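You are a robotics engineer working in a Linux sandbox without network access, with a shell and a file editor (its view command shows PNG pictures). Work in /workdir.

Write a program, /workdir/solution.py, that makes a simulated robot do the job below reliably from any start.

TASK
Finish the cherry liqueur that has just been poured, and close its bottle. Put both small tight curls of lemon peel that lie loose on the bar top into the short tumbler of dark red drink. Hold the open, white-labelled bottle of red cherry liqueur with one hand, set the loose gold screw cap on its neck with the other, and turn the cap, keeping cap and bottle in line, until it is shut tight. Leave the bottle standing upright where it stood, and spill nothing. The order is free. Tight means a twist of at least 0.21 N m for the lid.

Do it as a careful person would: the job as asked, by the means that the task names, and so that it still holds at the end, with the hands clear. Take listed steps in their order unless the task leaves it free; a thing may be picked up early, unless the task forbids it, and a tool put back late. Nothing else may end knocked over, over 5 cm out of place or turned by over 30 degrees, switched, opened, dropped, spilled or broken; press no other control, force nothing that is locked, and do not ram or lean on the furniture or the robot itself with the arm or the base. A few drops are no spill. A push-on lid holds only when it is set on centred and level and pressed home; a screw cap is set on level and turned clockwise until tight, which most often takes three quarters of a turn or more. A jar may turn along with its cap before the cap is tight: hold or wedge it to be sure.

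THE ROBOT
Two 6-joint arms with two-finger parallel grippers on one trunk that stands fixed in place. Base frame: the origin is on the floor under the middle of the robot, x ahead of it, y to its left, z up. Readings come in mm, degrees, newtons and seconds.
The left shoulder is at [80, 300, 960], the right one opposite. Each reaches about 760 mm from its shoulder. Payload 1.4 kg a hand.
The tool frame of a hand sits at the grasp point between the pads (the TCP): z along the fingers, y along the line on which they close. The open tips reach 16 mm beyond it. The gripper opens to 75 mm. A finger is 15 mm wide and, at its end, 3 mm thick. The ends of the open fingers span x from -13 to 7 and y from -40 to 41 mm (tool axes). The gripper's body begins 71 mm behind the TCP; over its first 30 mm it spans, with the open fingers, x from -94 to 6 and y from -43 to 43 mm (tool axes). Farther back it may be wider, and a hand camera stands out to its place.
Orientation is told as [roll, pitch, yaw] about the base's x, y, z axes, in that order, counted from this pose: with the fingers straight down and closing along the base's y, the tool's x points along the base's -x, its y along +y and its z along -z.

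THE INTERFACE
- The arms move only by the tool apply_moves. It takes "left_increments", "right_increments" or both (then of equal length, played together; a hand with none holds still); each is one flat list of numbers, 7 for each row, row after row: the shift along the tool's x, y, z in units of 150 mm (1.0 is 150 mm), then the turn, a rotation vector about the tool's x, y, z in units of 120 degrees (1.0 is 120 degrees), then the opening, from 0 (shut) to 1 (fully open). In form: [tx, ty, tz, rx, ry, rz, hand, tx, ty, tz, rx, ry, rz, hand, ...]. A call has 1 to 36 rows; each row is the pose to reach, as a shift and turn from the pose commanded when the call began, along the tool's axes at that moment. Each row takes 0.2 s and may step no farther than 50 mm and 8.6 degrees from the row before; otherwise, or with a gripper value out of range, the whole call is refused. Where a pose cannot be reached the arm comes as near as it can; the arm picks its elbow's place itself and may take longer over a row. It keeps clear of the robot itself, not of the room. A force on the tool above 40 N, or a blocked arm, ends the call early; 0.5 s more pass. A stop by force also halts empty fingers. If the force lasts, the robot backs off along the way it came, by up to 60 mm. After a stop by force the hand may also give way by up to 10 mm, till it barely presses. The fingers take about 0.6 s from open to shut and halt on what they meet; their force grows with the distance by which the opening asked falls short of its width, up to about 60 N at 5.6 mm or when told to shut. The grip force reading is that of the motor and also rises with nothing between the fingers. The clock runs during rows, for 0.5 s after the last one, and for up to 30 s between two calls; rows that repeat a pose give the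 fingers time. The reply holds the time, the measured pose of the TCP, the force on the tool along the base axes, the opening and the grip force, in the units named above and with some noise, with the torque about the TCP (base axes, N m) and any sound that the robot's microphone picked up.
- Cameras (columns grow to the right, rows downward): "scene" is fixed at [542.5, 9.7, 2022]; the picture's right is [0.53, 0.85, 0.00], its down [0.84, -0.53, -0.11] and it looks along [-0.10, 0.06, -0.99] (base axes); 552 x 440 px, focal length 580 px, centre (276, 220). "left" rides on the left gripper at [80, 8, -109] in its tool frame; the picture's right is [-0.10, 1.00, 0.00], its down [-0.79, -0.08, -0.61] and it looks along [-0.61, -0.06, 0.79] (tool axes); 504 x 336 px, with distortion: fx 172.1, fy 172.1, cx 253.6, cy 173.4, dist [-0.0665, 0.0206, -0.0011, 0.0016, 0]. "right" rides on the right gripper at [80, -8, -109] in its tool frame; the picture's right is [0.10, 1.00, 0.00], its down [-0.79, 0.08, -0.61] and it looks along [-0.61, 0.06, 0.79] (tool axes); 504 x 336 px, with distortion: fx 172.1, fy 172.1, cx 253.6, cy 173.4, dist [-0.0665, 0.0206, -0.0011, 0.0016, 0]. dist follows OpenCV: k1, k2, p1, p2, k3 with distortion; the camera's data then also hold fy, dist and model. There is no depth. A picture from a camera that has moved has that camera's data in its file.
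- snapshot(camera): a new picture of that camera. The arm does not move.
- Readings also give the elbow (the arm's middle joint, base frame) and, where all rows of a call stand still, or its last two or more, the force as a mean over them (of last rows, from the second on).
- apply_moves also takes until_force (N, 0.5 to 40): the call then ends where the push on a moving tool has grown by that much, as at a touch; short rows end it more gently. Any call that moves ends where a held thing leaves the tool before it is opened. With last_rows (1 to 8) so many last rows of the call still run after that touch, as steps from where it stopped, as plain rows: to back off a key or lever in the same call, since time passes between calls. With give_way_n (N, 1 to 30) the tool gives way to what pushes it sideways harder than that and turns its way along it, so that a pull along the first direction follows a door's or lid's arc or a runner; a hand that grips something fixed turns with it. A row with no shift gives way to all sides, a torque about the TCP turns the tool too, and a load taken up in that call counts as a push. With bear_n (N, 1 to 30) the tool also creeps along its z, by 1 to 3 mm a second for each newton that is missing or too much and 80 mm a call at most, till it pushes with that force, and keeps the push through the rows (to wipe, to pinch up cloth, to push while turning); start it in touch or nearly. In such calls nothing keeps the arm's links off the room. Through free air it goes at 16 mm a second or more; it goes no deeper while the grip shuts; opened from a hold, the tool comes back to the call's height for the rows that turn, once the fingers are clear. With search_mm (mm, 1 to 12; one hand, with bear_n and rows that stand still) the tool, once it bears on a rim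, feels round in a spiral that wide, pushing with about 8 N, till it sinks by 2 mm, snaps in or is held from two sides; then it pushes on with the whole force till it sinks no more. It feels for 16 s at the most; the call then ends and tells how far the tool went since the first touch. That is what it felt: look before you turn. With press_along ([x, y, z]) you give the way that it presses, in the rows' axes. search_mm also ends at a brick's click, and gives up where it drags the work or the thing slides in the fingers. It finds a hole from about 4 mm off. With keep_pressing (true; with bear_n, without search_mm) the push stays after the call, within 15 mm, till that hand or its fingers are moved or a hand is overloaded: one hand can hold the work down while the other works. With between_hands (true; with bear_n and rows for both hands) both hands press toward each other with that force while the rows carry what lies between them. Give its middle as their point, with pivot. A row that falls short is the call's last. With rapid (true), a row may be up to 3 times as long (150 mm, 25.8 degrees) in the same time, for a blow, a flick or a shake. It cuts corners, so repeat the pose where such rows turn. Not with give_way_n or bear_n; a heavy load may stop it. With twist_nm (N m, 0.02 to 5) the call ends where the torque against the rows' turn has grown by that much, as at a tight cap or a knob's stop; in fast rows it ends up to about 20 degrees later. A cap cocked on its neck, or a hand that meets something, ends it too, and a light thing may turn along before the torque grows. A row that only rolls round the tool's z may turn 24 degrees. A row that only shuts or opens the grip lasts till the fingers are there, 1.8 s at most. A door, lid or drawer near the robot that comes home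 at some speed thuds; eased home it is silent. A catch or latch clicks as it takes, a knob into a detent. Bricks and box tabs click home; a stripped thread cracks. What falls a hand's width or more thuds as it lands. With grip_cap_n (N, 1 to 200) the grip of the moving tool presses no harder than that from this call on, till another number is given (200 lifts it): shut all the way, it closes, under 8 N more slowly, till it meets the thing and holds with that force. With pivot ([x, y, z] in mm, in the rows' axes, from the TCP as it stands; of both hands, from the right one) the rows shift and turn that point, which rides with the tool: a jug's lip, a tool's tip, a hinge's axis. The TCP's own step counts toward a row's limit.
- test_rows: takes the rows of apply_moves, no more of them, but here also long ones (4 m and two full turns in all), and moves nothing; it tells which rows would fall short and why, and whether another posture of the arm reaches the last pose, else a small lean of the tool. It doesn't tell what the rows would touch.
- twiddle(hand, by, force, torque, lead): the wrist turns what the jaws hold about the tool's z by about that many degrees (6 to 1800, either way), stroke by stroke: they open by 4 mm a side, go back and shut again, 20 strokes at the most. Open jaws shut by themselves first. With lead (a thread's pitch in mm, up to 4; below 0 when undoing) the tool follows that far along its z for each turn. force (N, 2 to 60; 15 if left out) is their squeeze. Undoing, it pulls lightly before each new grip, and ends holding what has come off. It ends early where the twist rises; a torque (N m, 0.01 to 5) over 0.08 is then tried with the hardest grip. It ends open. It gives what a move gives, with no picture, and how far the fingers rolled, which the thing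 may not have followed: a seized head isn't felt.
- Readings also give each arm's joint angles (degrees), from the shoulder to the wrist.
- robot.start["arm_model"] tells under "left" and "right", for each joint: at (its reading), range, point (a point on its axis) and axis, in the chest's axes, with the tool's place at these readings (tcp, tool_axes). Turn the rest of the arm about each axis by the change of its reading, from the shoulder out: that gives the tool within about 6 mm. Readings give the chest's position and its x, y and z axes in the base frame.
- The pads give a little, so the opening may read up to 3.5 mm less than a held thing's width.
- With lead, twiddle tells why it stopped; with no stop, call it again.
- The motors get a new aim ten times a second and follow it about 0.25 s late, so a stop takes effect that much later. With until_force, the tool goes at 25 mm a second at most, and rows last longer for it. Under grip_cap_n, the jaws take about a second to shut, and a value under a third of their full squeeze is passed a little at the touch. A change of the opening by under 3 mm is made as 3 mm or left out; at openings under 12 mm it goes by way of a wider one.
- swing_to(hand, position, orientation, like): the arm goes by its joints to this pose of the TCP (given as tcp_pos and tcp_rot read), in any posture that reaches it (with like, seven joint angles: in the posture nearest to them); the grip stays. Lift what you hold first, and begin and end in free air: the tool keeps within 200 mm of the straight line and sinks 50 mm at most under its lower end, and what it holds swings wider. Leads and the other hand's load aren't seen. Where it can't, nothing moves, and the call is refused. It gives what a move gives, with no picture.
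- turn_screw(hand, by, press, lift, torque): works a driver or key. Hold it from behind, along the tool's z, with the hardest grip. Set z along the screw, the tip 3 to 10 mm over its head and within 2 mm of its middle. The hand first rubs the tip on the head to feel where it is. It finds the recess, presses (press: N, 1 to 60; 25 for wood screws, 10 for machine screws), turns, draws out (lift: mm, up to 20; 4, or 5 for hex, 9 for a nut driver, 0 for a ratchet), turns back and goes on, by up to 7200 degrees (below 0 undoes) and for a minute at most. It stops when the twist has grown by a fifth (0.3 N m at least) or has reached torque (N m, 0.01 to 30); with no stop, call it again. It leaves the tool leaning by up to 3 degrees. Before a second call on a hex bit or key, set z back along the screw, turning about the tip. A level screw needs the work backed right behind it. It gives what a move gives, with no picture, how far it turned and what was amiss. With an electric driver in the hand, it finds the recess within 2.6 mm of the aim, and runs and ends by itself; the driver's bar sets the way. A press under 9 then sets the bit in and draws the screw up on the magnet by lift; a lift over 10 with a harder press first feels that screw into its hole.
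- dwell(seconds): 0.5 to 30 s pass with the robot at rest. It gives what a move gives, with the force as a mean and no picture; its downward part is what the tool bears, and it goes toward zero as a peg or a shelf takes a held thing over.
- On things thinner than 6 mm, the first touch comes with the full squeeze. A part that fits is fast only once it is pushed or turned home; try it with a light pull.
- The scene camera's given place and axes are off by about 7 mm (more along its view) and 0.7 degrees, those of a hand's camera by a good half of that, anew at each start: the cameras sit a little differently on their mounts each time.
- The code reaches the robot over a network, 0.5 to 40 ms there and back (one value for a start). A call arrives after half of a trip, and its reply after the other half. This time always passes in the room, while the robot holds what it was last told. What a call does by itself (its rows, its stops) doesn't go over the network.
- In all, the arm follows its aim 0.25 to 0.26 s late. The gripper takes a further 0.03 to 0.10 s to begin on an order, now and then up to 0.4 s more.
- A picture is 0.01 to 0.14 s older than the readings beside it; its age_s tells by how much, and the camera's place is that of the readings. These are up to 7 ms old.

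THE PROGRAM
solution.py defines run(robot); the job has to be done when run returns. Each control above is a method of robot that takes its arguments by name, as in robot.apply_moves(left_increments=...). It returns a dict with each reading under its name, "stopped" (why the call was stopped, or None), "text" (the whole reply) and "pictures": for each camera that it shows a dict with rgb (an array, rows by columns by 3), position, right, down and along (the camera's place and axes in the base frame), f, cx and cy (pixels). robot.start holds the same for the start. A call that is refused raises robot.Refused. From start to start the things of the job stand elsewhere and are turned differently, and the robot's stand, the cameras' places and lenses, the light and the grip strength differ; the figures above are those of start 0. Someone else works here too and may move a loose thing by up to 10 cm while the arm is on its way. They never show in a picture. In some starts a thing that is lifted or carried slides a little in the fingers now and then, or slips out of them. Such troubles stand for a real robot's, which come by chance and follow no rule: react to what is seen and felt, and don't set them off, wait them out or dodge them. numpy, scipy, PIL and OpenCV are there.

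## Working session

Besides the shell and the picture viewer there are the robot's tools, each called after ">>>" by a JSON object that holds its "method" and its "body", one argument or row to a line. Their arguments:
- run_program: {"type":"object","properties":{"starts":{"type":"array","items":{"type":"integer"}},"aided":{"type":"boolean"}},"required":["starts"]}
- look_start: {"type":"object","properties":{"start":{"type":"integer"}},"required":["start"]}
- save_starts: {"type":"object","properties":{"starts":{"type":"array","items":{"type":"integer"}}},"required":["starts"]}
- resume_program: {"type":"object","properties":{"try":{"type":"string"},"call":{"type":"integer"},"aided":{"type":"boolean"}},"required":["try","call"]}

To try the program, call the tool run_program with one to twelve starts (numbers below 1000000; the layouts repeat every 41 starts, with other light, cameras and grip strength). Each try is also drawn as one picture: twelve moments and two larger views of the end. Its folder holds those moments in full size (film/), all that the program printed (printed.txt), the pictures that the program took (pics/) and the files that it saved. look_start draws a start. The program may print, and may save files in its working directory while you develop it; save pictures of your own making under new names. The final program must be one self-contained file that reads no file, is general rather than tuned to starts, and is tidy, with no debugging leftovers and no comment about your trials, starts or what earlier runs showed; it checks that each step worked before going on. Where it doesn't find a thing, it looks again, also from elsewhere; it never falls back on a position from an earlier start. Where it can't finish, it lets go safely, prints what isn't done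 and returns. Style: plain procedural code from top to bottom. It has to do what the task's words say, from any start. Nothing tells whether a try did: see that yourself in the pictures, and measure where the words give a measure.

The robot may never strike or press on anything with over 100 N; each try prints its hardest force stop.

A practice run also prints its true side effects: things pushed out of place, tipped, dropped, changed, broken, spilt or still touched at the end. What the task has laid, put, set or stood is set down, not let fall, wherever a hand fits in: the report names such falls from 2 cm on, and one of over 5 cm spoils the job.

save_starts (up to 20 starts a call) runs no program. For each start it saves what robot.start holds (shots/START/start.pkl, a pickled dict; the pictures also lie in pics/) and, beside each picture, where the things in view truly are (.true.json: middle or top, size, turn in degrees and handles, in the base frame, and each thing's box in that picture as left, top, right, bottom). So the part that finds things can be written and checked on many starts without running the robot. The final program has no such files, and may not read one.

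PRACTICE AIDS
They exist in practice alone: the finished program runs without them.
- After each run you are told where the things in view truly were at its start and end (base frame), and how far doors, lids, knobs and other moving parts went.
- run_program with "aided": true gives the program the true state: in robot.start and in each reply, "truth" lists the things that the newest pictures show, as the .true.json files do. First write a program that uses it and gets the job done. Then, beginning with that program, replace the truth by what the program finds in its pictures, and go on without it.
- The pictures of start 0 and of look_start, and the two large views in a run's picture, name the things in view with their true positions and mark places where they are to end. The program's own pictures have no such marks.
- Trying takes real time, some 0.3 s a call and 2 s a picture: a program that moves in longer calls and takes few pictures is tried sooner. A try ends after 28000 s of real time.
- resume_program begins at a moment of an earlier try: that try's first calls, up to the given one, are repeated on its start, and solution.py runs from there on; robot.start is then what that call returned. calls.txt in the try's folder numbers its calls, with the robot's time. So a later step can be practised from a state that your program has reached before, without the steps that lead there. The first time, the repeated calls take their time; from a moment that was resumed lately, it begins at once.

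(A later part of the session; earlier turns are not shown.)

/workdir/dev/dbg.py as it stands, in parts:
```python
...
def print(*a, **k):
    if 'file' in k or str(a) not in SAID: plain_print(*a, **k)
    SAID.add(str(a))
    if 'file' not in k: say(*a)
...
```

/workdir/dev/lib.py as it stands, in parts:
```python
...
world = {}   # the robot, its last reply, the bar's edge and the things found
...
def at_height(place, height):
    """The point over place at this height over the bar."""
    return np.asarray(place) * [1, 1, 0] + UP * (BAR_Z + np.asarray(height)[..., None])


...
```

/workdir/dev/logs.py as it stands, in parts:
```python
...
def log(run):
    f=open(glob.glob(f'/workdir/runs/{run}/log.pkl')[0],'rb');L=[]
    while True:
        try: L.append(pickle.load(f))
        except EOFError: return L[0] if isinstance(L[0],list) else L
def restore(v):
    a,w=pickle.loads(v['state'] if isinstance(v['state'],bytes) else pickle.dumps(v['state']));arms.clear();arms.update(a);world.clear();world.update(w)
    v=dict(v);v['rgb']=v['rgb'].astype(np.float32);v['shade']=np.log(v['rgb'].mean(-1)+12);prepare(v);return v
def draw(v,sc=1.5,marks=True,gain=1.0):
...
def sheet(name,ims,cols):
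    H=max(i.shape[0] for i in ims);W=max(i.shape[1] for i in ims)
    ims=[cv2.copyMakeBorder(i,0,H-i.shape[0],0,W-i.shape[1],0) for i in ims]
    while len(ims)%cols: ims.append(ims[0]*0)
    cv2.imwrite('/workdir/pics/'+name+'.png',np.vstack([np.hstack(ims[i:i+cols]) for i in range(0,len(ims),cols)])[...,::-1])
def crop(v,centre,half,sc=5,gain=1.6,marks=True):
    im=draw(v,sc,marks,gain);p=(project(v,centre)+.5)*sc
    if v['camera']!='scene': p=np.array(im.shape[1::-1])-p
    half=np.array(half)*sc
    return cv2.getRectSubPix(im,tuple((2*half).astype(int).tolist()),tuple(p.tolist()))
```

```bash
cd /workdir/dev; cat p9_*.py dbg.py d.sh mk.sh; cat logs.py
```

```text
# -------------------------------------------------------------------- the cap

def cap_middle(hand):
    place, axes = true_pose(hand)
    return place + axes @ CAP_POINT


def cap_height(hand):
    return cap_middle(hand)[2] - BAR_Z


def seek_neck(hand, neck, yaw, pitch, aside):
    """Rest the cap on the rim, off its middle, and feel round in a spiral. Tells whether it sank over the neck."""
    def pose(place, height):
        joints = turning_poses(hand, place, yaw, pitch, height)
        return joints + trim - sag(hand, joints, CAP_PRESS)

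    start = neck + aside * direction(yaw)
    above = turning_poses(hand, start, yaw, pitch, HOVER_HEIGHT)
    require(not settle(hand, above), "the cap met something")
    trim = aimed_joints(hand) - above
    way_down = np.linspace(above + trim, pose(start, RIM_HEIGHT), 22)
    move(hand, np.vstack([way_down, way_down[[-1] * 6]]) + rocking(np.full(28, 0.6)))
    rim = cap_height(hand)
    for part in np.arange(1, 181).reshape(-1, 12) / 36:
        spiral = neck + (3.6 * np.sqrt(part) + 1.2 * part)[:, None] * direction(560 * part ** 0.75)
        move(hand, pose(spiral, rim) + rocking(np.ones(12)))
        if cap_height(hand) < rim - 3:
            for _ in range(2):
                shake(hand, pose(cap_middle(hand), rim - 10))
            if cap_height(hand) < rim - 10:
                return True
    return False


def lift_cap(hand, yaw, pitch):
    """Raise the cap straight off the neck. Tells whether it came; the thread may have caught it."""
    place, height = cap_middle(hand), cap_height(hand)
    for _ in range(2):
        shake(hand, turning_poses(hand, place, yaw, pitch, height + 30))
    return cap_height(hand) > height + 15


def seat_cap(hand, neck, yaw, pitch):
    """Set the cap on the neck, and return the neck's place as felt."""
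    seated = any(seek_neck(hand, neck, yaw, pitch, aside) or not lift_cap(hand, yaw, pitch) for aside in (8, -8))
    require(seated, "the cap did not find the neck")
    require(holds(hand), "the cap slipped out of the fingers")
    arms[hand]["source"] = None
    return at_height(cap_middle(hand), 0)


def twist_between(turner):
    """The clockwise twist that the turner puts on the cap and the other hand bears."""
    reply = world["reply"]
    return (reply[turner + "_moment"][2] - reply[OTHER[turner] + "_moment"][2]) / 2


def tighten_cap(hand, neck, yaws, pitch):
    """Turn the cap stroke by stroke, till it has withstood the full twist in two grips running."""
    def pose(yaw, height):
        return turning_poses(hand, neck, yaw, pitch, height)

    free, tight_grips, turned = [], 0, 0.0
    while tight_grips < 2:
        require(turned < 1000, "the cap turns without getting tight")
        release(hand, CAP_OPENING - 8)
        move(hand, pose(np.linspace(true_yaw(hand), yaws[0], 8), SEATED_HEIGHT))
        settle(hand, pose(yaws[0], SEATED_HEIGHT - 1))
        trim = aimed_joints(hand) - pose(yaws[0], SEATED_HEIGHT - 1)
        grasp(hand, "cap", force=200)
        hard = 0
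        for yaw in np.arange(yaws[0] - 10, yaws[-1] - 1, -10):
            move(hand, pose(np.linspace(yaw + 10, yaw, 4)[1:], SEATED_HEIGHT - 4) + trim)
            require(holds(hand) and holds(OTHER[hand]), "a hand lost its hold")
            turned += 10
            if len(free) < 6:
                free.append(twist_between(hand))
            twist = twist_between(hand) - np.median(free)
            hard = hard + 1 + (twist > 1.4 * TIGHT_TWIST) if twist > TIGHT_TWIST else 0
            if hard >= 2:
                break
        tight_grips = tight_grips + 1 if hard >= 2 else 0
    world["tight"] = True


def screw_cap_on(station):
    """Hold the bottle where it stands, and with the other hand set the cap on and screw it down."""
    turner, holder, pitch = station["turner"], OTHER[station["turner"]], station["pitch"]
    take_neck(station["hold"])
    neck, yaws = station["place"], station["yaws"]
    if "cap" in world["things"]:
        pick(turner, "cap", lambda place: plan_side_grip(turner, place, pitch))
        yaw, slope = grid(yaws, (60, 30, 10))
        plan = plan_approach(turner, at_height(neck, HOVER_HEIGHT), CAP_POINT, (yaw, pitch, 0, slope),
                             0.05 * np.abs(yaw - bearing(turner, neck)) - 0.04 * slope, 32, 5, 12, distance=50.0)
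        reach(plan)
        require(holds(turner), "the cap slipped out of the fingers")
        neck = seat_cap(turner, neck, plan["yaw"], pitch)
    else:
        yaw, slope = grid(yaws, (60, 30, 10))
        set_grip(turner, CAP_OPENING)
        reach(plan_approach(turner, at_height(neck, SEATED_HEIGHT), CAP_POINT, (yaw, pitch, 0, slope),
                            0.1 * np.abs(yaw - np.median(yaws)), CAP_OPENING, 3, 10))
    tighten_cap(turner, neck, yaws, pitch)
    leave_neck(turner)
    leave_neck(holder)


def close_bottle():
    require("cap" in world["things"] or world["capped"], "the cap is not in sight")
    station = plan_capping()
    require(station is not NO_PLAN, "no way was found to cap the bottle")
    if station["place"] is not world["things"]["bottle"]:
        return carry_bottle(station["place"], 0)
    fetch = plan_cap_fetch(station)
    if "spot" in fetch:
        relay(fetch, "cap")
    screw_cap_on(station)


# -------------------------------------------------------------------- the job

def look_round():
    for hand in HANDS:
        park(hand)
        set_grip(hand, FULL_OPENING)
    views = survey()
    if not world["calibrated"]:
        learn_cameras(views)
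    find_things(views)


def undone():
    """The steps that are still to do by the last look round, each with what is amiss."""
    steps = {}
    if loose_curls() or world["curls_added"] < 2 or not world["afloat"]:
        steps[add_curls] = "the curls are not both in the drink"
    if not (world["capped"] and world["tight"]):
        steps[close_bottle] = "the cap is not on tight"
    if world["home"] is not None and length(world["things"]["bottle"] - world["home"]) > 20:
        steps[return_bottle] = "the bottle is not back in its place"
    return steps


def attempt(step):
    """Run a step and tell whether it went through; if not, note the pose at which it failed."""
    world["last_goal"] = None
    try:
        step()
        return True
    except (RuntimeError, ValueError, world["robot"].Refused) as trouble:
        print("Trouble:", trouble)
        if world["last_goal"] is not None:
            hand, pose = world["last_goal"]
            arms[hand]["setbacks"].append(pose)
        return False


def run(robot):
    begin(robot)
    world["bar_heading"], world["bar_edge"] = find_bar(take_view("scene"))
    for hand in HANDS:
        leave_start(hand)
    tried = []
    for _ in range(MOST_ROUNDS):
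        if attempt(let_go) and attempt(look_round):
            steps = [step for step in undone() if tried.count(step) < MOST_TRIES]
            if not steps:
                break
            tried.append(steps[0])
            attempt(steps[0])
    attempt(let_go)
    print("Not done: " + "; ".join(undone().values()) if undone() else "Done.")


# ======== DEBUG
import pickle, time
np.set_printoptions(suppress=True, precision=1, linewidth=220)
NAMES = {'liqueur bottle': 'bottle', 'tumbler': 'tumbler', 'lid': 'cap', 'lemon twist': 'curl'}
LOG = []; CALLS = [0]; LAST = {}; DETAIL = open('detail.txt', 'w')
def say(*a): print(f"[{CALLS[0]} {world['reply']['clock']:.0f}]", *a, file=DETAIL, flush=True)
plain_print = print
SAID = set()
def print(*a, **k):
    if 'file' in k or str(a) not in SAID: plain_print(*a, **k)
    SAID.add(str(a))
    if 'file' not in k: say(*a)
def truths(r):
    T = {}
    for x in r.get('truth', []):
        if x['name'] in NAMES: T.setdefault(NAMES[x['name']], []).append(np.array(x['centre'] + [x['yaw'], x['tilt']]))
    return T
def truth_now(camera='scene'): return truths(world['robot'].snapshot(camera=camera))
class Counting:
    def __init__(s, robot): s.robot = robot; s.start = robot.start; s.Refused = robot.Refused; s.last = None
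    def apply_moves(s, **k): CALLS[0] += 1; return s.robot.apply_moves(**k)
    def dwell(s, **k): CALLS[0] += 1; return s.robot.dwell(**k)
    def snapshot(s, **k):
        CALLS[0] += 1; s.last = s.robot.snapshot(**k)
        for n, L in truths(s.last).items():
            for t in L:
                old = LAST.setdefault(n, [])
                if not old or min(length((t - o)[:3]) + 0.5 * abs(t[4] - o[4]) for o in old) > 5:
                    say('   TRUTH', n, t); old.append(t)
        return s.last
def keep(view, **k):
    v = {a: b for a, b in view.items() if a in ('camera', 'lens', 'distortion', 'place', 'axes', 'arms', 'openings', 'mount')}
    v['rgb'] = view['rgb'].astype(np.uint8)
    v['state'] = pickle.dumps((arms, {a: b for a, b in world.items() if a not in ('robot', 'reply')}))
    v.update(k, call=CALLS[0])
    with open('log.pkl', 'ab') as f: pickle.dump(v, f)
plain_view = take_view
def take_view(camera):
    import sys
    if sys._getframe(1).f_code.co_name in ('pick', 'rake'): world['tag'] = 'near'
    v = plain_view(camera); v['truth'] = truths(world['robot'].last); keep(v, tag=world.get('tag', ''), truth=v['truth']); return v
def tagged(f, tag):
    def g(*a, **k):
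        world['tag'] = tag(*a); say(world['tag'])
        try: return f(*a, **k)
        finally: world['tag'] = ''
    return g
survey = tagged(survey, lambda *a: 'survey'); confirm = tagged(confirm, lambda n, w: 'confirm ' + n)
note = tagged(lambda hand, tag: take_view(hand), lambda h, t: t)
def nearest(name, p):
    T = LAST.get(name.split()[0], [])
    return (p - min(T[-9:], key=lambda t: length((t[:3] - p)[:2]))[:3])[:2] if T and p is not None else p
plain_locate = locate
def locate(name, view, *a):
    p = plain_locate(name, view, *a); say('  locate', name, view['camera'], 'err', nearest(name, p), 'old', nearest(name, world['things'][name])); return p
plain_find = find_things
def find_things(views):
    plain_find(views); say('  found', {n: nearest(n, p).round().tolist() for n, p in world['things'].items()}, 'capped', world['capped'])
plain_evidence = glass_evidence
def glass_evidence(name, views, place):
    if len(views) <= 3: say('  evidence', name, ['%.2f' % plain_evidence(name, [v], place) for v in views])
    return plain_evidence(name, views, place)
plain_grasp = grasp
def grasp(hand, name, **k):
    try: plain_grasp(hand, name, **k)
    finally: say('  grasp', name, hand, 'w', width(hand), 'F', world['reply'][hand + '_gripper_force'], 'tcp', true_pose(hand)[0])
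plain_follow = follow
def follow(hand, path, step=40.0, **options):
    r = plain_follow(hand, path, step, **options)
    if r: say('  STOP', hand, r[:70], 'F', world['reply'][hand + '_force'], 'q', read_joints(hand))
    return r
plain_settle = settle; plain_shake = shake; ERRS = []
def shake(hand, joints):
    r = plain_shake(hand, joints); ERRS.append((joints, true_joints(hand))); return r
def settle(hand, joints, *a):
    ERRS.clear(); r = plain_settle(hand, joints, *a); g = tool_pose(hand, joints)[0]
    say('    settle', hand, 'q', joints.round(), *[tool_pose(hand, q)[0] - g for _, q in ERRS])
    with open('settle.pkl', 'ab') as f: pickle.dump((hand, joints, list(ERRS)), f)
    return r
plain_seat = seat_cap
def seat_cap(hand, neck, *a):
    note(hand, 'hover'); c = CALLS[0]; n = plain_seat(hand, neck, *a); say('  seated', CALLS[0] - c, 'calls, shift', n - neck, 'height', cap_middle(hand)[2] - 920); note(hand, 'seated'); return n
plain_seek = seek_neck
def seek_neck(hand, neck, *a):
    c = CALLS[0]; ok = plain_seek(hand, neck, *a); say('  seek', ok, CALLS[0] - c, 'height', cap_height(hand)); return ok
plain_twist = twist_between
def twist_between(hand):
    r = world['reply']; say('    turn', 'yaw %.0f' % true_yaw(hand), 'M %.2f %.2f' % (r[hand + '_moment'][2], r[OTHER[hand] + '_moment'][2]), width(hand), cap_middle(hand)); return plain_twist(hand)
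plain_run = run
def run(robot): plain_run(Counting(robot))
def resume(robot, run, call):
    f = open(f'/workdir/runs/{run}/log.pkl', 'rb')
    while True:
        v = pickle.load(f)
        if v['call'] == call: break
    a, w = pickle.loads(v['state']); arms.update(a); world.update(w, robot=Counting(robot)); CALLS[0] = call; world['reply'] = world['robot'].dwell(seconds=0.5)
grep -v -E "turn|settle|survey$|near [a-z]|confirm|held [cb]|released|in tumbler|TRUTH cap .* 1012" ../runs/$1/detail.txt | cut -c1-${2:-170}
#!/bin/sh
cd /workdir/dev; cat p[0-9]_*.py > lib.py; cat lib.py "$@" > ../solution.py
from lib import *
import lib,pickle,glob,sys
np.set_printoptions(suppress=True,precision=1,linewidth=220)
def log(run):
    f=open(glob.glob(f'/workdir/runs/{run}/log.pkl')[0],'rb');L=[]
    while True:
        try: L.append(pickle.load(f))
        except EOFError: return L[0] if isinstance(L[0],list) else L
def restore(v):
    a,w=pickle.loads(v['state'] if isinstance(v['state'],bytes) else pickle.dumps(v['state']));arms.clear();arms.update(a);world.clear();world.update(w)
    v=dict(v);v['rgb']=v['rgb'].astype(np.float32);v['shade']=np.log(v['rgb'].mean(-1)+12);prepare(v);return v
def draw(v,sc=1.5,marks=True,gain=1.0):
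    im=cv2.resize(np.clip(v['rgb']*gain,0,255).astype(np.uint8),None,fx=sc,fy=sc,interpolation=cv2.INTER_CUBIC)
    def pts(P,c):
        for p in project(v,P).reshape(-1,2):
            if np.isfinite(p).all(): cv2.circle(im,tuple(((p+.5)*sc-.5).round().astype(int).tolist()),int(sc>2),c,-1)
    if marks:
      for n,L in v['truth'].items():
        for t in L:
            if n=='tumbler':
                for r,h in ((34,0),(39,92),(32,22)): pts(ring(v,t[:3],r,h,np.arange(0,360,10)),(0,255,0))
            if n=='bottle':
                for r,h in ((36,0),(12.5,253),(12.5,190)): pts(ring(v,t[:3],r,h,np.arange(0,360,15)),(0,255,0))
    if v['camera']!='scene': im=im[::-1,::-1].copy()
    cv2.putText(im,v['tag']+' '+v['camera'],(4,14),0,0.5,(0,255,0),1);return im
def sheet(name,ims,cols):
    H=max(i.shape[0] for i in ims);W=max(i.shape[1] for i in ims)
    ims=[cv2.copyMakeBorder(i,0,H-i.shape[0],0,W-i.shape[1],0) for i in ims]
    while len(ims)%cols: ims.append(ims[0]*0)
    cv2.imwrite('/workdir/pics/'+name+'.png',np.vstack([np.hstack(ims[i:i+cols]) for i in range(0,len(ims),cols)])[...,::-1])
def crop(v,centre,half,sc=5,gain=1.6,marks=True):
    im=draw(v,sc,marks,gain);p=(project(v,centre)+.5)*sc
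    if v['camera']!='scene': p=np.array(im.shape[1::-1])-p
    half=np.array(half)*sc
    return cv2.getRectSubPix(im,tuple((2*half).astype(int).tolist()),tuple(p.tolist()))
```

```bash
cd /workdir/dev; sh d.sh 063_start326 200 | head -60; echo; grep -E "settle" ../runs/063_start326/detail.txt | head; ls ../runs/063_start326; cat ../runs/063_start326/printed.txt | tail -20
```

```text
[36 58]   found {'bottle': [519.0, -35.0, 920.0], 'tumbler': [676.0, -128.0, 920.0], 'cap': [503.0, 151.0, 920.0], 'curl 1': [432.0, -42.0, 920.0], 'curl 2': [443.0, -140.0, 920.0]} capped False
[40 68]   locate curl 2 right err [ 440.9 -137.   920. ] old [ 442.9 -140.4  920. ]
[46 86]   grasp curl 2 right w 15.2 F 6.7 tcp [ 439.5 -138.3  936.5]
[51 91]   evidence tumbler ['0.00', '0.00', '1.39']
[63 120]   locate curl 1 right err [433. -41. 920.] old [432.2 -42.3 920. ]
[69 137]   grasp curl 1 right w 23.1 F 4.0 tcp [430.1 -39.8 936.7]
[71 142]   STOP right stopped in row 10 (right hand): the held thing left the tool; the comm F [0.4, -0.9, 0.5] q [17.6 23.3 63.9 41.5 92.8 19.7]
[71 142] Trouble: the right hand did not get through
[104 199]   found {'bottle': [522.0, -34.0, 920.0], 'tumbler': [675.0, -131.0, 920.0], 'cap': [505.0, 150.0, 920.0], 'curl 1': [489.0, -67.0, 920.0]} capped False
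[108 210]   locate curl 1 right err [485.3 -65.5 920. ] old [489.  -67.4 920. ]
[114 228]   grasp curl 1 right w 0.0 F 0.1 tcp [481.8 -68.  934.8]
[114 228] Trouble: the fingers missed the curl 1
[147 284]   found {'bottle': [521.0, -33.0, 920.0], 'tumbler': [675.0, -128.0, 920.0], 'cap': [503.0, 151.0, 920.0]} capped False
[147 284] Trouble: a curl is not in sight
[178 338]   found {'bottle': [521.0, -32.0, 920.0], 'tumbler': [675.0, -130.0, 920.0], 'cap': [503.0, 151.0, 920.0]} capped False
[178 338] Trouble: a curl is not in sight
[209 393]   found {'bottle': [520.0, -32.0, 920.0], 'tumbler': [674.0, -130.0, 920.0], 'cap': [502.0, 150.0, 920.0]} capped False
[209 393] Trouble: a curl is not in sight
[240 449]   found {'bottle': [520.0, -32.0, 920.0], 'tumbler': [675.0, -130.0, 920.0], 'cap': [502.0, 150.0, 920.0]} capped False
[240 449] Trouble: a curl is not in sight
[271 503]   found {'bottle': [523.0, -32.0, 920.0], 'tumbler': [676.0, -133.0, 920.0], 'cap': [504.0, 150.0, 920.0]} capped False
[275 513]   locate cap left err [499.4 149.7 920. ] old [503.9 149.8 920. ]
[280 526]   grasp cap left w 30.8 F 28.2 tcp [494.8 151.3 935.5]
[292 549]   evidence bottle ['0.00', '0.00', '0.00']
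[294 552]   evidence bottle ['1.10']
[300 567]   grasp bottle left w 26.6 F 57.7 tcp [ 522.   -28.1 1107.9]
[303 574]   locate cap right err [439.4  -3.3 920. ] old [435.   -9.2 920. ]
[307 584]   grasp cap right w 30.1 F 28.7 tcp [438.   -5.  930.6]
[313 605] hover
[322 634]   seek True 8 height 246.1993612337301
[322 634]   seated 8 calls, shift [ 0.8 -1.3  0. ] height 246.1993612337301
[322 634] seated
[329 650]   grasp cap right w 30.6 F 57.7 tcp [ 521.4  -35.4 1169.4]
[340 668]   grasp cap right w 30.4 F 57.5 tcp [ 521.5  -36.3 1168.3]
[352 688]   grasp cap right w 30.6 F 57.3 tcp [ 522.6  -35.3 1167.6]
[365 712]   grasp cap right w 30.6 F 57.9 tcp [ 521.3  -35.3 1169.2]
[376 731]   grasp cap right w 30.6 F 58.5 tcp [ 521.8  -34.9 1168.9]
[412 796]   found {'bottle': [520.0, -34.0, 920.0], 'tumbler': [676.0, -133.0, 920.0]} capped True
[412 796] Not done: the curls are not both in the drink

[45 83]     settle right q [ 22.  19.  94.  43.  85. -11.] [0.9 0.1 2.2] [0.8 0.3 2.3] [0.8 0.2 2. ]
[56 106]     settle right q [15. 39. 65. 11. 90. -0.] [-0.9  0.6 -3.1] [-0.3 -0.5 -1.9] [-0.1 -0.4  0.1]
[68 135]     settle right q [ 42.  23.  93.  36. 119.  42.] [ 0.9 -0.1  3.3] [0.8 0.1 3.2] [1.3 0.4 3. ]
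[113 225]     settle right q [ 26.  17. 108.   6.  79. -10.] [ 0.6 -0.1  1.9] [ 1.  -0.   1.9] [0.9 1.2 1.8]
[279 524]     settle left q [19. 19. 96. 30. 90.  0.] [-0.1  1.1 -1.9] [-0.   0.1 -0.9]
[284 536]     settle left q [ 42.  25.  88.  34. 102.  17.] [ 1.1  0.3 -0.6]
[299 566]     settle left q [ 21.  26.  99. -52.  36.  14.] [ 0.7  0.6 -3.7] [ 0.6  0.4 -1.2]
[306 583]     settle right q [ 38.  17. 138. -55.  90.   0.] [-0.1 -0.3 -1. ]
[313 605]     settle right q [30.  9. 81. 10. 90. -0.] [-0.1 -0.6 -2.6] [ 0.5 -0.4 -2.1] [-0.1 -0.3 -0.4]
[316 612]     settle right q [30. 11. 79. 10. 90.  0.] [-0.  -1.2 -2. ] [0.1 1.  0.5]
calls.txt
detail.txt
film
film.png
log.pkl
pics
printed.txt
settle.pkl
solution.py
Trouble: the right hand did not get through
Trouble: the fingers missed the curl 1
Trouble: a curl is not in sight
Not done: the curls are not both in the drink
```

```bash
cd /workdir/runs; grep -h "grasp curl" 0{37,43,44,48,50,60,63}_*/detail.txt | wc -l; for d in 0{37,43,44,48,50,60,63}_*; do grep -B1 "grasp curl" $d/detail.txt | grep -v "^--" | paste - - | sed "s/^/$d /" | sed -E 's/\[[0-9]+ [0-9]+\] +//g; s/settle (left|right) q //' | cut -c1-220; done | tail -75
```

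```text
165
048_start301 [ 19.  43.  61.  39. 107.  22.] [-1.3  0.6 -0.3]	grasp curl 1 right w 22.9 F 4.6 tcp [ 613.8 -155.8  933.5]
050_start140 [39. 38. 69. 39. 98. 11.] [-0.5 -0.4  2.6] [ 0.8 -0.4  2.6] [ 1.  -0.1  2.5]	grasp curl 1 left w 23.4 F 2.4 tcp [477.  -27.7 936.4]
050_start140 [ 25.  50.  49.  56. 129.  54.] [ 0.1 -0.5  2.1] [ 0.3 -0.6  2.2] [ 0.3 -1.7  1.9]	grasp curl 2 right w 14.7 F 7.7 tcp [ 567.4 -139.9  935.2]
050_start302 [ 16.  15.  98.  44.  79. -24.] [ 0.6 -0.2  0.6]	grasp curl 2 right w 15.2 F 6.5 tcp [ 440.8 -170.9  934.9]
050_start302 [ 39.  42.  64.  38. 107.  22.] [ 1.1 -0.3  1.1] [0.2 0.5 3.4] [0.2 0.8 0.6]	grasp curl 1 right w 15.2 F 6.2 tcp [519.9  32.7 934.5]
050_start303 [-22.  40.  63.  47.  90.  -0.] [ 0.6 -0.6  1.1]	grasp curl 1 right w 22.1 F 21.4 tcp [ 553.  -500.   934.7]
050_start303 [23. 26. 84. 47. 98. 18.] [ 1.  -0.7  0.7]	grasp curl 2 right w 23.0 F 8.0 tcp [ 483.2 -141.1  935.1]
050_start304 [39. 37. 70. 38. 94.  6.] [0.1 0.2 2.9] [1.2 0.2 2.5] [ 1.6 -0.6  2.2]	grasp curl 2 left w 23.6 F 2.5 tcp [478.7 -28.9 936.2]
050_start304 [ 24.  51.  48.  56. 129.  54.] [1.2 0.7 1.2] [-0.5  0.   1.2]	grasp curl 1 right w 14.4 F 6.9 tcp [ 568.6 -140.9  935.1]
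050_start305 [ -6.  34.  71.  50.  85. -12.] [-0.1 -0.6  0.8]	grasp curl 1 right w 15.4 F 6.4 tcp [ 538.5 -342.1  935.4]
050_start305 [41. 41. 67. 33. 95.  5.] [1.5 0.4 2.7] [1.  0.8 2.5] [1.  1.  2.3]	grasp curl 2 right w 15.4 F 5.4 tcp [492.2  64.4 935.8]
050_start306 [11. 43. 62. 35. 86. -5.] [ 1.5 -0.2  0.4] [ 0.2 -0.5  0.7]	grasp curl 1 right w 14.7 F 8.3 tcp [ 616.4 -186.8  934.9]
050_start306 [ 11.  59.  37.  40. 100.  10.] [-0.7 -0.5  1.9] [ 1.4 -0.6  2.6] [ 0.3 -0.8 -0.2]	grasp curl 1 right w 22.8 F 7.2 tcp [ 678.6 -202.7  933.5]
050_start307 [ 4. 43. 60. 42. 90.  0.] [2.4 1.  0.1] [-1.6 -0.4 -0.1] [ 0.4 -0.3  0.1]	grasp curl 2 right w 15.1 F 6.0 tcp [ 622.3 -262.1  934.1]
050_start307 [ 44.  51.  58.  30. 146.  44.] [ 0.2 -0.4 -0.3]	grasp curl 1 right w 23.0 F 4.4 tcp [566.2  19.1 931.4]
050_start308 [28. 34. 71. 50. 95. 12.] [-1.2 -0.1  0.7]	grasp curl 2 right w 15.1 F 6.9 tcp [483.4 -75.7 935.3]
050_start308 [ 12.  14.  99.  61.  66. -76.] [-0.8 -0.4  0.8]	grasp curl 1 right w 15.1 F 6.4 tcp [ 391.4 -198.8  935.4]
050_start309 [11. 29. 87. 19. 90. -0.] [-0.1  0.2  0.1]	grasp curl 1 right w 22.8 F 5.3 tcp [ 591.3 -195.2  933.4]
050_start309 [ 32.  56.  41.  41.  71. -30.] [ 1.2 -0.8  5.1] [-0.1 -0.2  4.4] [-0.4 -0.6  4.6]	grasp curl 1 left w 21.6 F 8.6 tcp [571.1 -54.4 936.4]
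050_start310 [13. 39. 68. 39. 86. -5.] [ 1.  -0.7  1.4] [0.  0.1 2. ] [1.3 0.1 1.4]	grasp curl 2 right w 15.4 F 6.6 tcp [ 573.9 -165.5  935.4]
050_start310 [ 34.  53.  54.  22.  67. -18.] [ 0.6 -0.2  2.7] [-0.3  0.7  2.5] [1.4 0.9 2.8]	grasp curl 1 right w 15.4 F 5.4 tcp [549.  105.3 934.8]
050_start311 [ 24.  40.  69.  28. 105.  15.] [ 1.7 -0.2  2.5] [-0.1  0.4  1.1]	grasp curl 2 left w 14.7 F 5.8 tcp [601.3  96.  935.1]
050_start311 [21. 45. 59. 37. 99. 11.] [ 1.  -0.7  1.5] [-0.7  0.7  1.9] [0.8 0.1 1. ]	grasp curl 1 right w 22.9 F 4.6 tcp [ 601.4 -109.1  934.4]
050_start312 [ 14.  36.  68.  53. 101.  23.] [-1.8 -1.   1.2] [-1.3 -0.1  1.1] [-1.   0.1  1. ]	grasp curl 2 left w 15.2 F 5.6 tcp [532.7 196.2 935.5]
050_start312 [ -2.  16.  96.  61. 114.  75.] [-3.   0.9  2. ] [-2.5  1.1  1.7] [-2.3 -0.3  1.9]	grasp curl 1 left w 15.2 F 6.2 tcp [413.7 341.3 936.5]
060_start313 [ 16.  31.  78.  43. 100.  17.] [0.1 0.6 1.7] [0.1 0.4 1.4]	grasp curl 1 right w 22.6 F 6.8 tcp [ 527.6 -178.3  935.4]
060_start313 [ -8.  54.  46.  36.  80. -10.] [ 2.  -0.6 -0.2] [-1.9 -0.4  1.1] [-0.2  0.8 -0.2]	grasp curl 2 right w 14.8 F 5.3 tcp [ 674.6 -368.2  933.3]
060_start314 [-2. 35. 71. 50. 87. -6.] [-0.7 -0.6  0.4]	grasp curl 2 right w 15.2 F 5.7 tcp [ 535.2 -318.4  935. ]
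060_start314 [ 17.  40.  61.  62.  65. -55.] [-0.1 -0.3  1.7] [ 0.2 -0.2  1.9] [ 0.5 -0.4  1.6]	grasp curl 1 right w 15.2 F 6.8 tcp [ 506.9 -119.2  936. ]
060_start315 [24. 32. 74. 48. 93.  6.] [ 1.1 -0.1  1.1] [-0.4  0.1  1.2]	grasp curl 2 right w 15.0 F 7.5 tcp [ 487.3 -105.6  935.9]
060_start315 [33. 44. 67. 20. 85. -5.] [-0.1 -0.1  1.2]	grasp curl 1 right w 14.8 F 7.2 tcp [557.1  47.9 934. ]
060_start316 [ 3. 39. 67. 33. 94.  5.] [-0.8 -0.4  0.3]	grasp curl 1 right w 22.9 F 5.0 tcp [ 629.7 -279.   934.2]
060_start316 [ 24.  48.  55.  38.  66. -27.] [0.3 0.9 1.2] [1.6 0.1 1.3] [-0.2 -0.4  1.1]	grasp curl 2 left w 22.6 F 6.6 tcp [578.7   9.7 934.5]
060_start317 [ 13.  52.  46.  47.  58. -48.] [ 1.1 -1.4  3.5] [1.1 0.1 3.2] [ 1.  -0.6  3.1]	grasp curl 1 right w 21.8 F 6.5 tcp [ 606.8 -100.2  935.6]
060_start317 [  8.  35.  73.  65.  45. -71.] [5.6 1.7 1.8] [2.8 0.6 2. ] [-2.5 -0.8  2.2]	grasp curl 2 left w 20.5 F 6.5 tcp [487.8 157.8 934.5]
060_start317 [ 35.  55.  44.  40. 122.  31.] [ 0.7  2.  -1. ] [-1.2  0.3  1.2] [-0.3  1.2  0.4]	grasp curl 1 left w 22.2 F 7.0 tcp [611.3   8.8 931.9]
060_start318 [ 2. 37. 67. 51. 87. -6.] [-0.   0.4  0.7]	grasp curl 2 right w 15.1 F 7.2 tcp [ 549.9 -276.   935.6]
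060_start318 [ 29.  21.  99.  22. 115.  28.] [0.9 2.4 2.2] [-0.   1.4  1.9] [-0.   1.4  1.5]	grasp curl 1 right w 15.1 F 6.2 tcp [ 495.4 -112.7  935.1]
060_start319 [ 42.  40.  65.  38. 107.  22.] [0.6 0.9 1.2] [1.  0.4 1.5] [ 0.8 -0.3  1.5]	grasp curl 2 right w 15.1 F 7.1 tcp [509.9  39.8 935.2]
060_start319 [  7.  39.  62.  56. 100.  23.] [-1.1 -0.3  1.7] [ 0.  -0.1  0.9]	grasp curl 1 right w 22.6 F 7.5 tcp [ 566.3 -252.4  935.4]
060_start320 [ 23.  26.  84.  48. 101.  24.] [-0.3 -0.9  0.8]	grasp curl 2 right w 15.2 F 6.9 tcp [ 487.1 -138.3  935. ]
060_start320 [ 14.  34.  71.  55. 105.  36.] [0.1 0.4 0.7]	grasp curl 1 right w 23.2 F 6.5 tcp [ 534.6 -206.2  934.3]
060_start322 [ 7. 37. 69. 44. 93.  6.] [ 1.  -0.3  2.3] [1.5 0.6 2.2] [ 0.5 -0.5  2.2]	grasp curl 2 right w 15.2 F 6.5 tcp [ 552.9 -242.5  936.6]
060_start322 [ 17.  43.  61.  50.  59. -47.] [1.5 0.2 2.7] [ 0.6 -0.6  2.8] [0.1 0.3 3.1]	grasp curl 1 right w 15.2 F 4.8 tcp [525.9 -82.4 936.5]
060_start323 [30. 42. 61. 47. 90.  0.] [ 1.2 -1.   3.4] [ 1.3 -1.6  3.1] [ 0.8 -0.2  2.4]	grasp curl 1 left w 15.4 F 5.8 tcp [526.7  41.8 936.9]
060_start323 [ 14.  37.  66.  56.  75. -36.] [-1.  -1.4  1.5] [1.1 2.  1.6] [ 0.4 -0.1  1.4]	grasp curl 2 right w 15.2 F 5.9 tcp [ 507.9 -159.5  936.1]
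060_start324 [  6.  35.  69.  59.  71. -48.] [ 0.6 -0.1  1.7] [ 0.1 -1.   1.9] [-0.1 -0.3  1.6]	grasp curl 1 right w 15.3 F 6.4 tcp [ 528.7 -227.5  936. ]
060_start324 [26. 41. 64. 41. 86. -6.] [-1.2 -1.   0.8] [ 1.5 -0.5  0.8] [0.7 1.  0.7]	grasp curl 2 left w 23.1 F 6.1 tcp [548.7  49.5 934.8]
063_start321 [ -5.  15.  99.  48.  73. -42.] [ 1.  -0.1  1.5] [0.3 0.3 1. ]	grasp curl 2 right w 15.2 F 6.0 tcp [ 435.1 -312.4  935.8]
063_start321 [  3.  10. 104.  48.  73. -42.] [0.6 0.  1.6] [ 0.6 -0.1  1.4] [0.7 0.  1.4]	grasp curl 1 right w 14.9 F 6.8 tcp [ 413.2 -264.   935.7]
063_start325 [ 34.  39.  67.  43. 105.  23.] [ 0.4 -0.5  1. ]	grasp curl 1 left w 15.2 F 6.4 tcp [512.5  16.6 935.3]
063_start325 [ 7. 56. 45. 29. 90.  0.] [0.7 0.  2. ] [-0.7  0.5  2. ] [ 1.3 -1.6  1.8]	grasp curl 2 right w 23.6 F 2.8 tcp [ 685.6 -222.2  934.7]
063_start326 [ 22.  19.  94.  43.  85. -11.] [0.9 0.1 2.2] [0.8 0.3 2.3] [0.8 0.2 2. ]	grasp curl 2 right w 15.2 F 6.7 tcp [ 439.5 -138.3  936.5]
063_start326 [ 42.  23.  93.  36. 119.  42.] [ 0.9 -0.1  3.3] [0.8 0.1 3.2] [1.3 0.4 3. ]	grasp curl 1 right w 23.1 F 4.0 tcp [430.1 -39.8 936.7]
063_start326 [ 26.  17. 108.   6.  79. -10.] [ 0.6 -0.1  1.9] [ 1.  -0.   1.9] [0.9 1.2 1.8]	grasp curl 1 right w 0.0 F 0.1 tcp [481.8 -68.  934.8]
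063_start327 [ 24.  43.  61.  42.  82. -11.] [ 1.4 -0.8  3.7] [2.1 0.3 3.1] [-0.6  0.5  2.7]	grasp curl 2 right w 15.2 F 7.0 tcp [562.1 -59.1 936.6]
063_start327 [  8.  38.  69.  39.  82. -11.] [ 2.3 -0.3  2.5] [-0.5 -1.3  1.4] [-0.4 -0.1  1.6]	grasp curl 1 right w 23.0 F 5.6 tcp [ 590.6 -209.8  935.6]
063_start328 [ 46.  43.  64.  28.  80. -10.] [0.6 0.2 4.1] [ 1.9 -0.1  3.9] [0.6 1.1 3.6]	grasp curl 1 right w 15.2 F 6.7 tcp [449.9 138.  936.7]
063_start328 [ 34.  34.  78.  31. 103.  16.] [ 0.8 -0.6  1.7] [0.  0.5 1.6] [ 0.7 -0.   1.6]	grasp curl 2 right w 22.7 F 3.2 tcp [512.8 -29.7 935.3]
063_start329 [37. 46. 59. 30. 85. -5.] [-0.1 -0.1  1.9] [0.4 0.1 2.3] [ 1.1 -0.8  1.9]	grasp curl 2 left w 15.2 F 6.8 tcp [539.8 -74.9 935. ]
063_start329 [ 21.  43.  61.  50. 122.  47.] [-0.2 -0.2  1.4]	grasp curl 1 right w 22.8 F 6.4 tcp [ 567.  -166.8  934.9]
063_start330 [ 30.  45.  60.  36.  81. -10.] [0.8 0.4 3.6] [2.2 0.3 3.4] [ 1.  -0.   3.3]	grasp curl 1 right w 15.2 F 6.3 tcp [535.3   1.  936.9]
063_start330 [ 17.  46.  59.  33.  71. -20.] [ 1.8 -0.3  1.9] [0.6 0.1 1.1]	grasp curl 2 right w 15.2 F 6.0 tcp [595.5 -91.6 934.6]
063_start331 [ 29.  47.  60.  32. 121.  31.] [-0.4  0.5  1.9] [ 1.7 -1.7  0.4] [-0.4 -0.   2.2]	grasp curl 1 right w 22.6 F 3.5 tcp [607.1 -73.2 936.2]
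063_start331 [ 34.  50.  59.  23. 133.  32.] [-0.3  0.2 -0. ]	grasp curl 1 right w 22.4 F 7.1 tcp [617.7 -39.9 932.5]
063_start331 [30. 56. 46. 29. 90.  0.] [-0.3  0.7  1.2]	grasp curl 2 right w 15.4 F 5.4 tcp [619.4  25.2 933.9]
063_start332 [  4.  41.  62.  48.  83. -11.] [ 0.5 -0.3  1. ]	grasp curl 2 right w 22.0 F 19.5 tcp [ 588.6 -256.6  934.9]
063_start332 [21. 21. 96. 24. 99. 11.] [0.4 0.5 1.7] [1.1 0.1 0.8]	grasp curl 1 right w 23.4 F 4.6 tcp [ 520.4 -150.8  934.4]
063_start333 [ 8. 23. 88. 45. 98. 18.] [ 0.2 -0.8  1.4] [ 0.4 -1.3  1. ] [-0.2 -0.   1. ]	grasp curl 2 right w 15.2 F 6.0 tcp [ 490.7 -254.9  935.6]
063_start333 [ 29.  45.  59.  37.  81. -10.] [ 1.2 -0.4  2.4] [0.4 1.3 2.3] [-0.2 -0.7  2.2]	grasp curl 1 left w 15.2 F 6.2 tcp [541.7   0.4 935.9]
063_start334 [10. 47. 58. 30. 95.  5.] [0.4 0.3 0.4]	grasp curl 2 right w 22.6 F 7.8 tcp [ 653.  -198.6  933.7]
063_start334 [ 36.  62.  32.  37. 106.  14.] [ 1.5 -0.9  6.3] [0.5 0.8 3.7] [2.1 0.5 1.7]	grasp curl 1 right w 0.0 F 17.7 tcp [604.   62.1 934.7]
063_start334 [ 36.  50.  55.  27. 106.  14.] [1.9 0.4 2.3] [-0.1 -0.3  2.4] [0.9 0.3 2.4]	grasp curl 1 right w 33.2 F 8.9 tcp [579.8  45.8 935.1]
063_start335 [19. 39. 63. 53. 87. -6.] [ 0.4 -0.4 -0. ]	grasp curl 1 right w 15.1 F 7.7 tcp [ 547.5 -127.9  934.5]
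063_start335 [31. 28. 86. 26. 86. -5.] [ 1.3 -0.3  0.8] [1.  0.2 0.6]	grasp curl 2 right w 15.2 F 6.4 tcp [512.7 -28.7 933.9]
```

```bash
cd /workdir/dev; cat > x.py <<'E'
from logs import *
L=log('063_start326')
for v in L:
    if v['call'] in (63,108): 
        w=restore(v); print(v['call'],v['camera'],world['things'],world['curl_axes'])
ims=[]
for v in L:
    if v['call'] in (63,108):
        w=restore(v); n='curl 1'
        ims.append(draw(w,1.5,False)); ims.append(crop(w,at_height(world['things'][n],8),(37,25),10,1.2,False))
sheet('a',ims,2)
E
python3 x.py; sed -n 105,118p ../runs/063_start326/calls.txt | cut -c1-250; cat ../shots/1000/*scene*.true.json 2>/dev/null | head -c 1500; ls ../shots/1000
```

```text
63 right {'bottle': array([518.6, -35. , 920. ]), 'tumbler': array([ 676. , -128.5,  920. ]), 'cap': array([503.1, 151.1, 920. ]), 'curl 1': array([432.2, -42.3, 920. ])} {'curl 1': np.float64(115.0), 'curl 2': np.float64(40.0)}
108 right {'bottle': array([521.6, -34.2, 920. ]), 'tumbler': array([ 675.2, -130.8,  920. ]), 'cap': array([504.6, 150. , 920. ]), 'curl 1': array([489. , -67.4, 920. ])} {'curl 1': np.float64(105.0), 'curl 2': np.float64(40.0)}
105 202.9 s apply_moves
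106 205.9 s apply_moves
107 210.4 s apply_moves
108 210.4 s snapshot
109 212.6 s apply_moves
110 214.5 s apply_moves
111 218.1 s apply_moves
112 221.6 s apply_moves
113 225.1 s apply_moves
114 228.4 s apply_moves
115 229.3 s apply_moves
116 231.0 s apply_moves
117 233.2 s apply_moves
118 233.9 s apply_moves
pics
start.pkl
```

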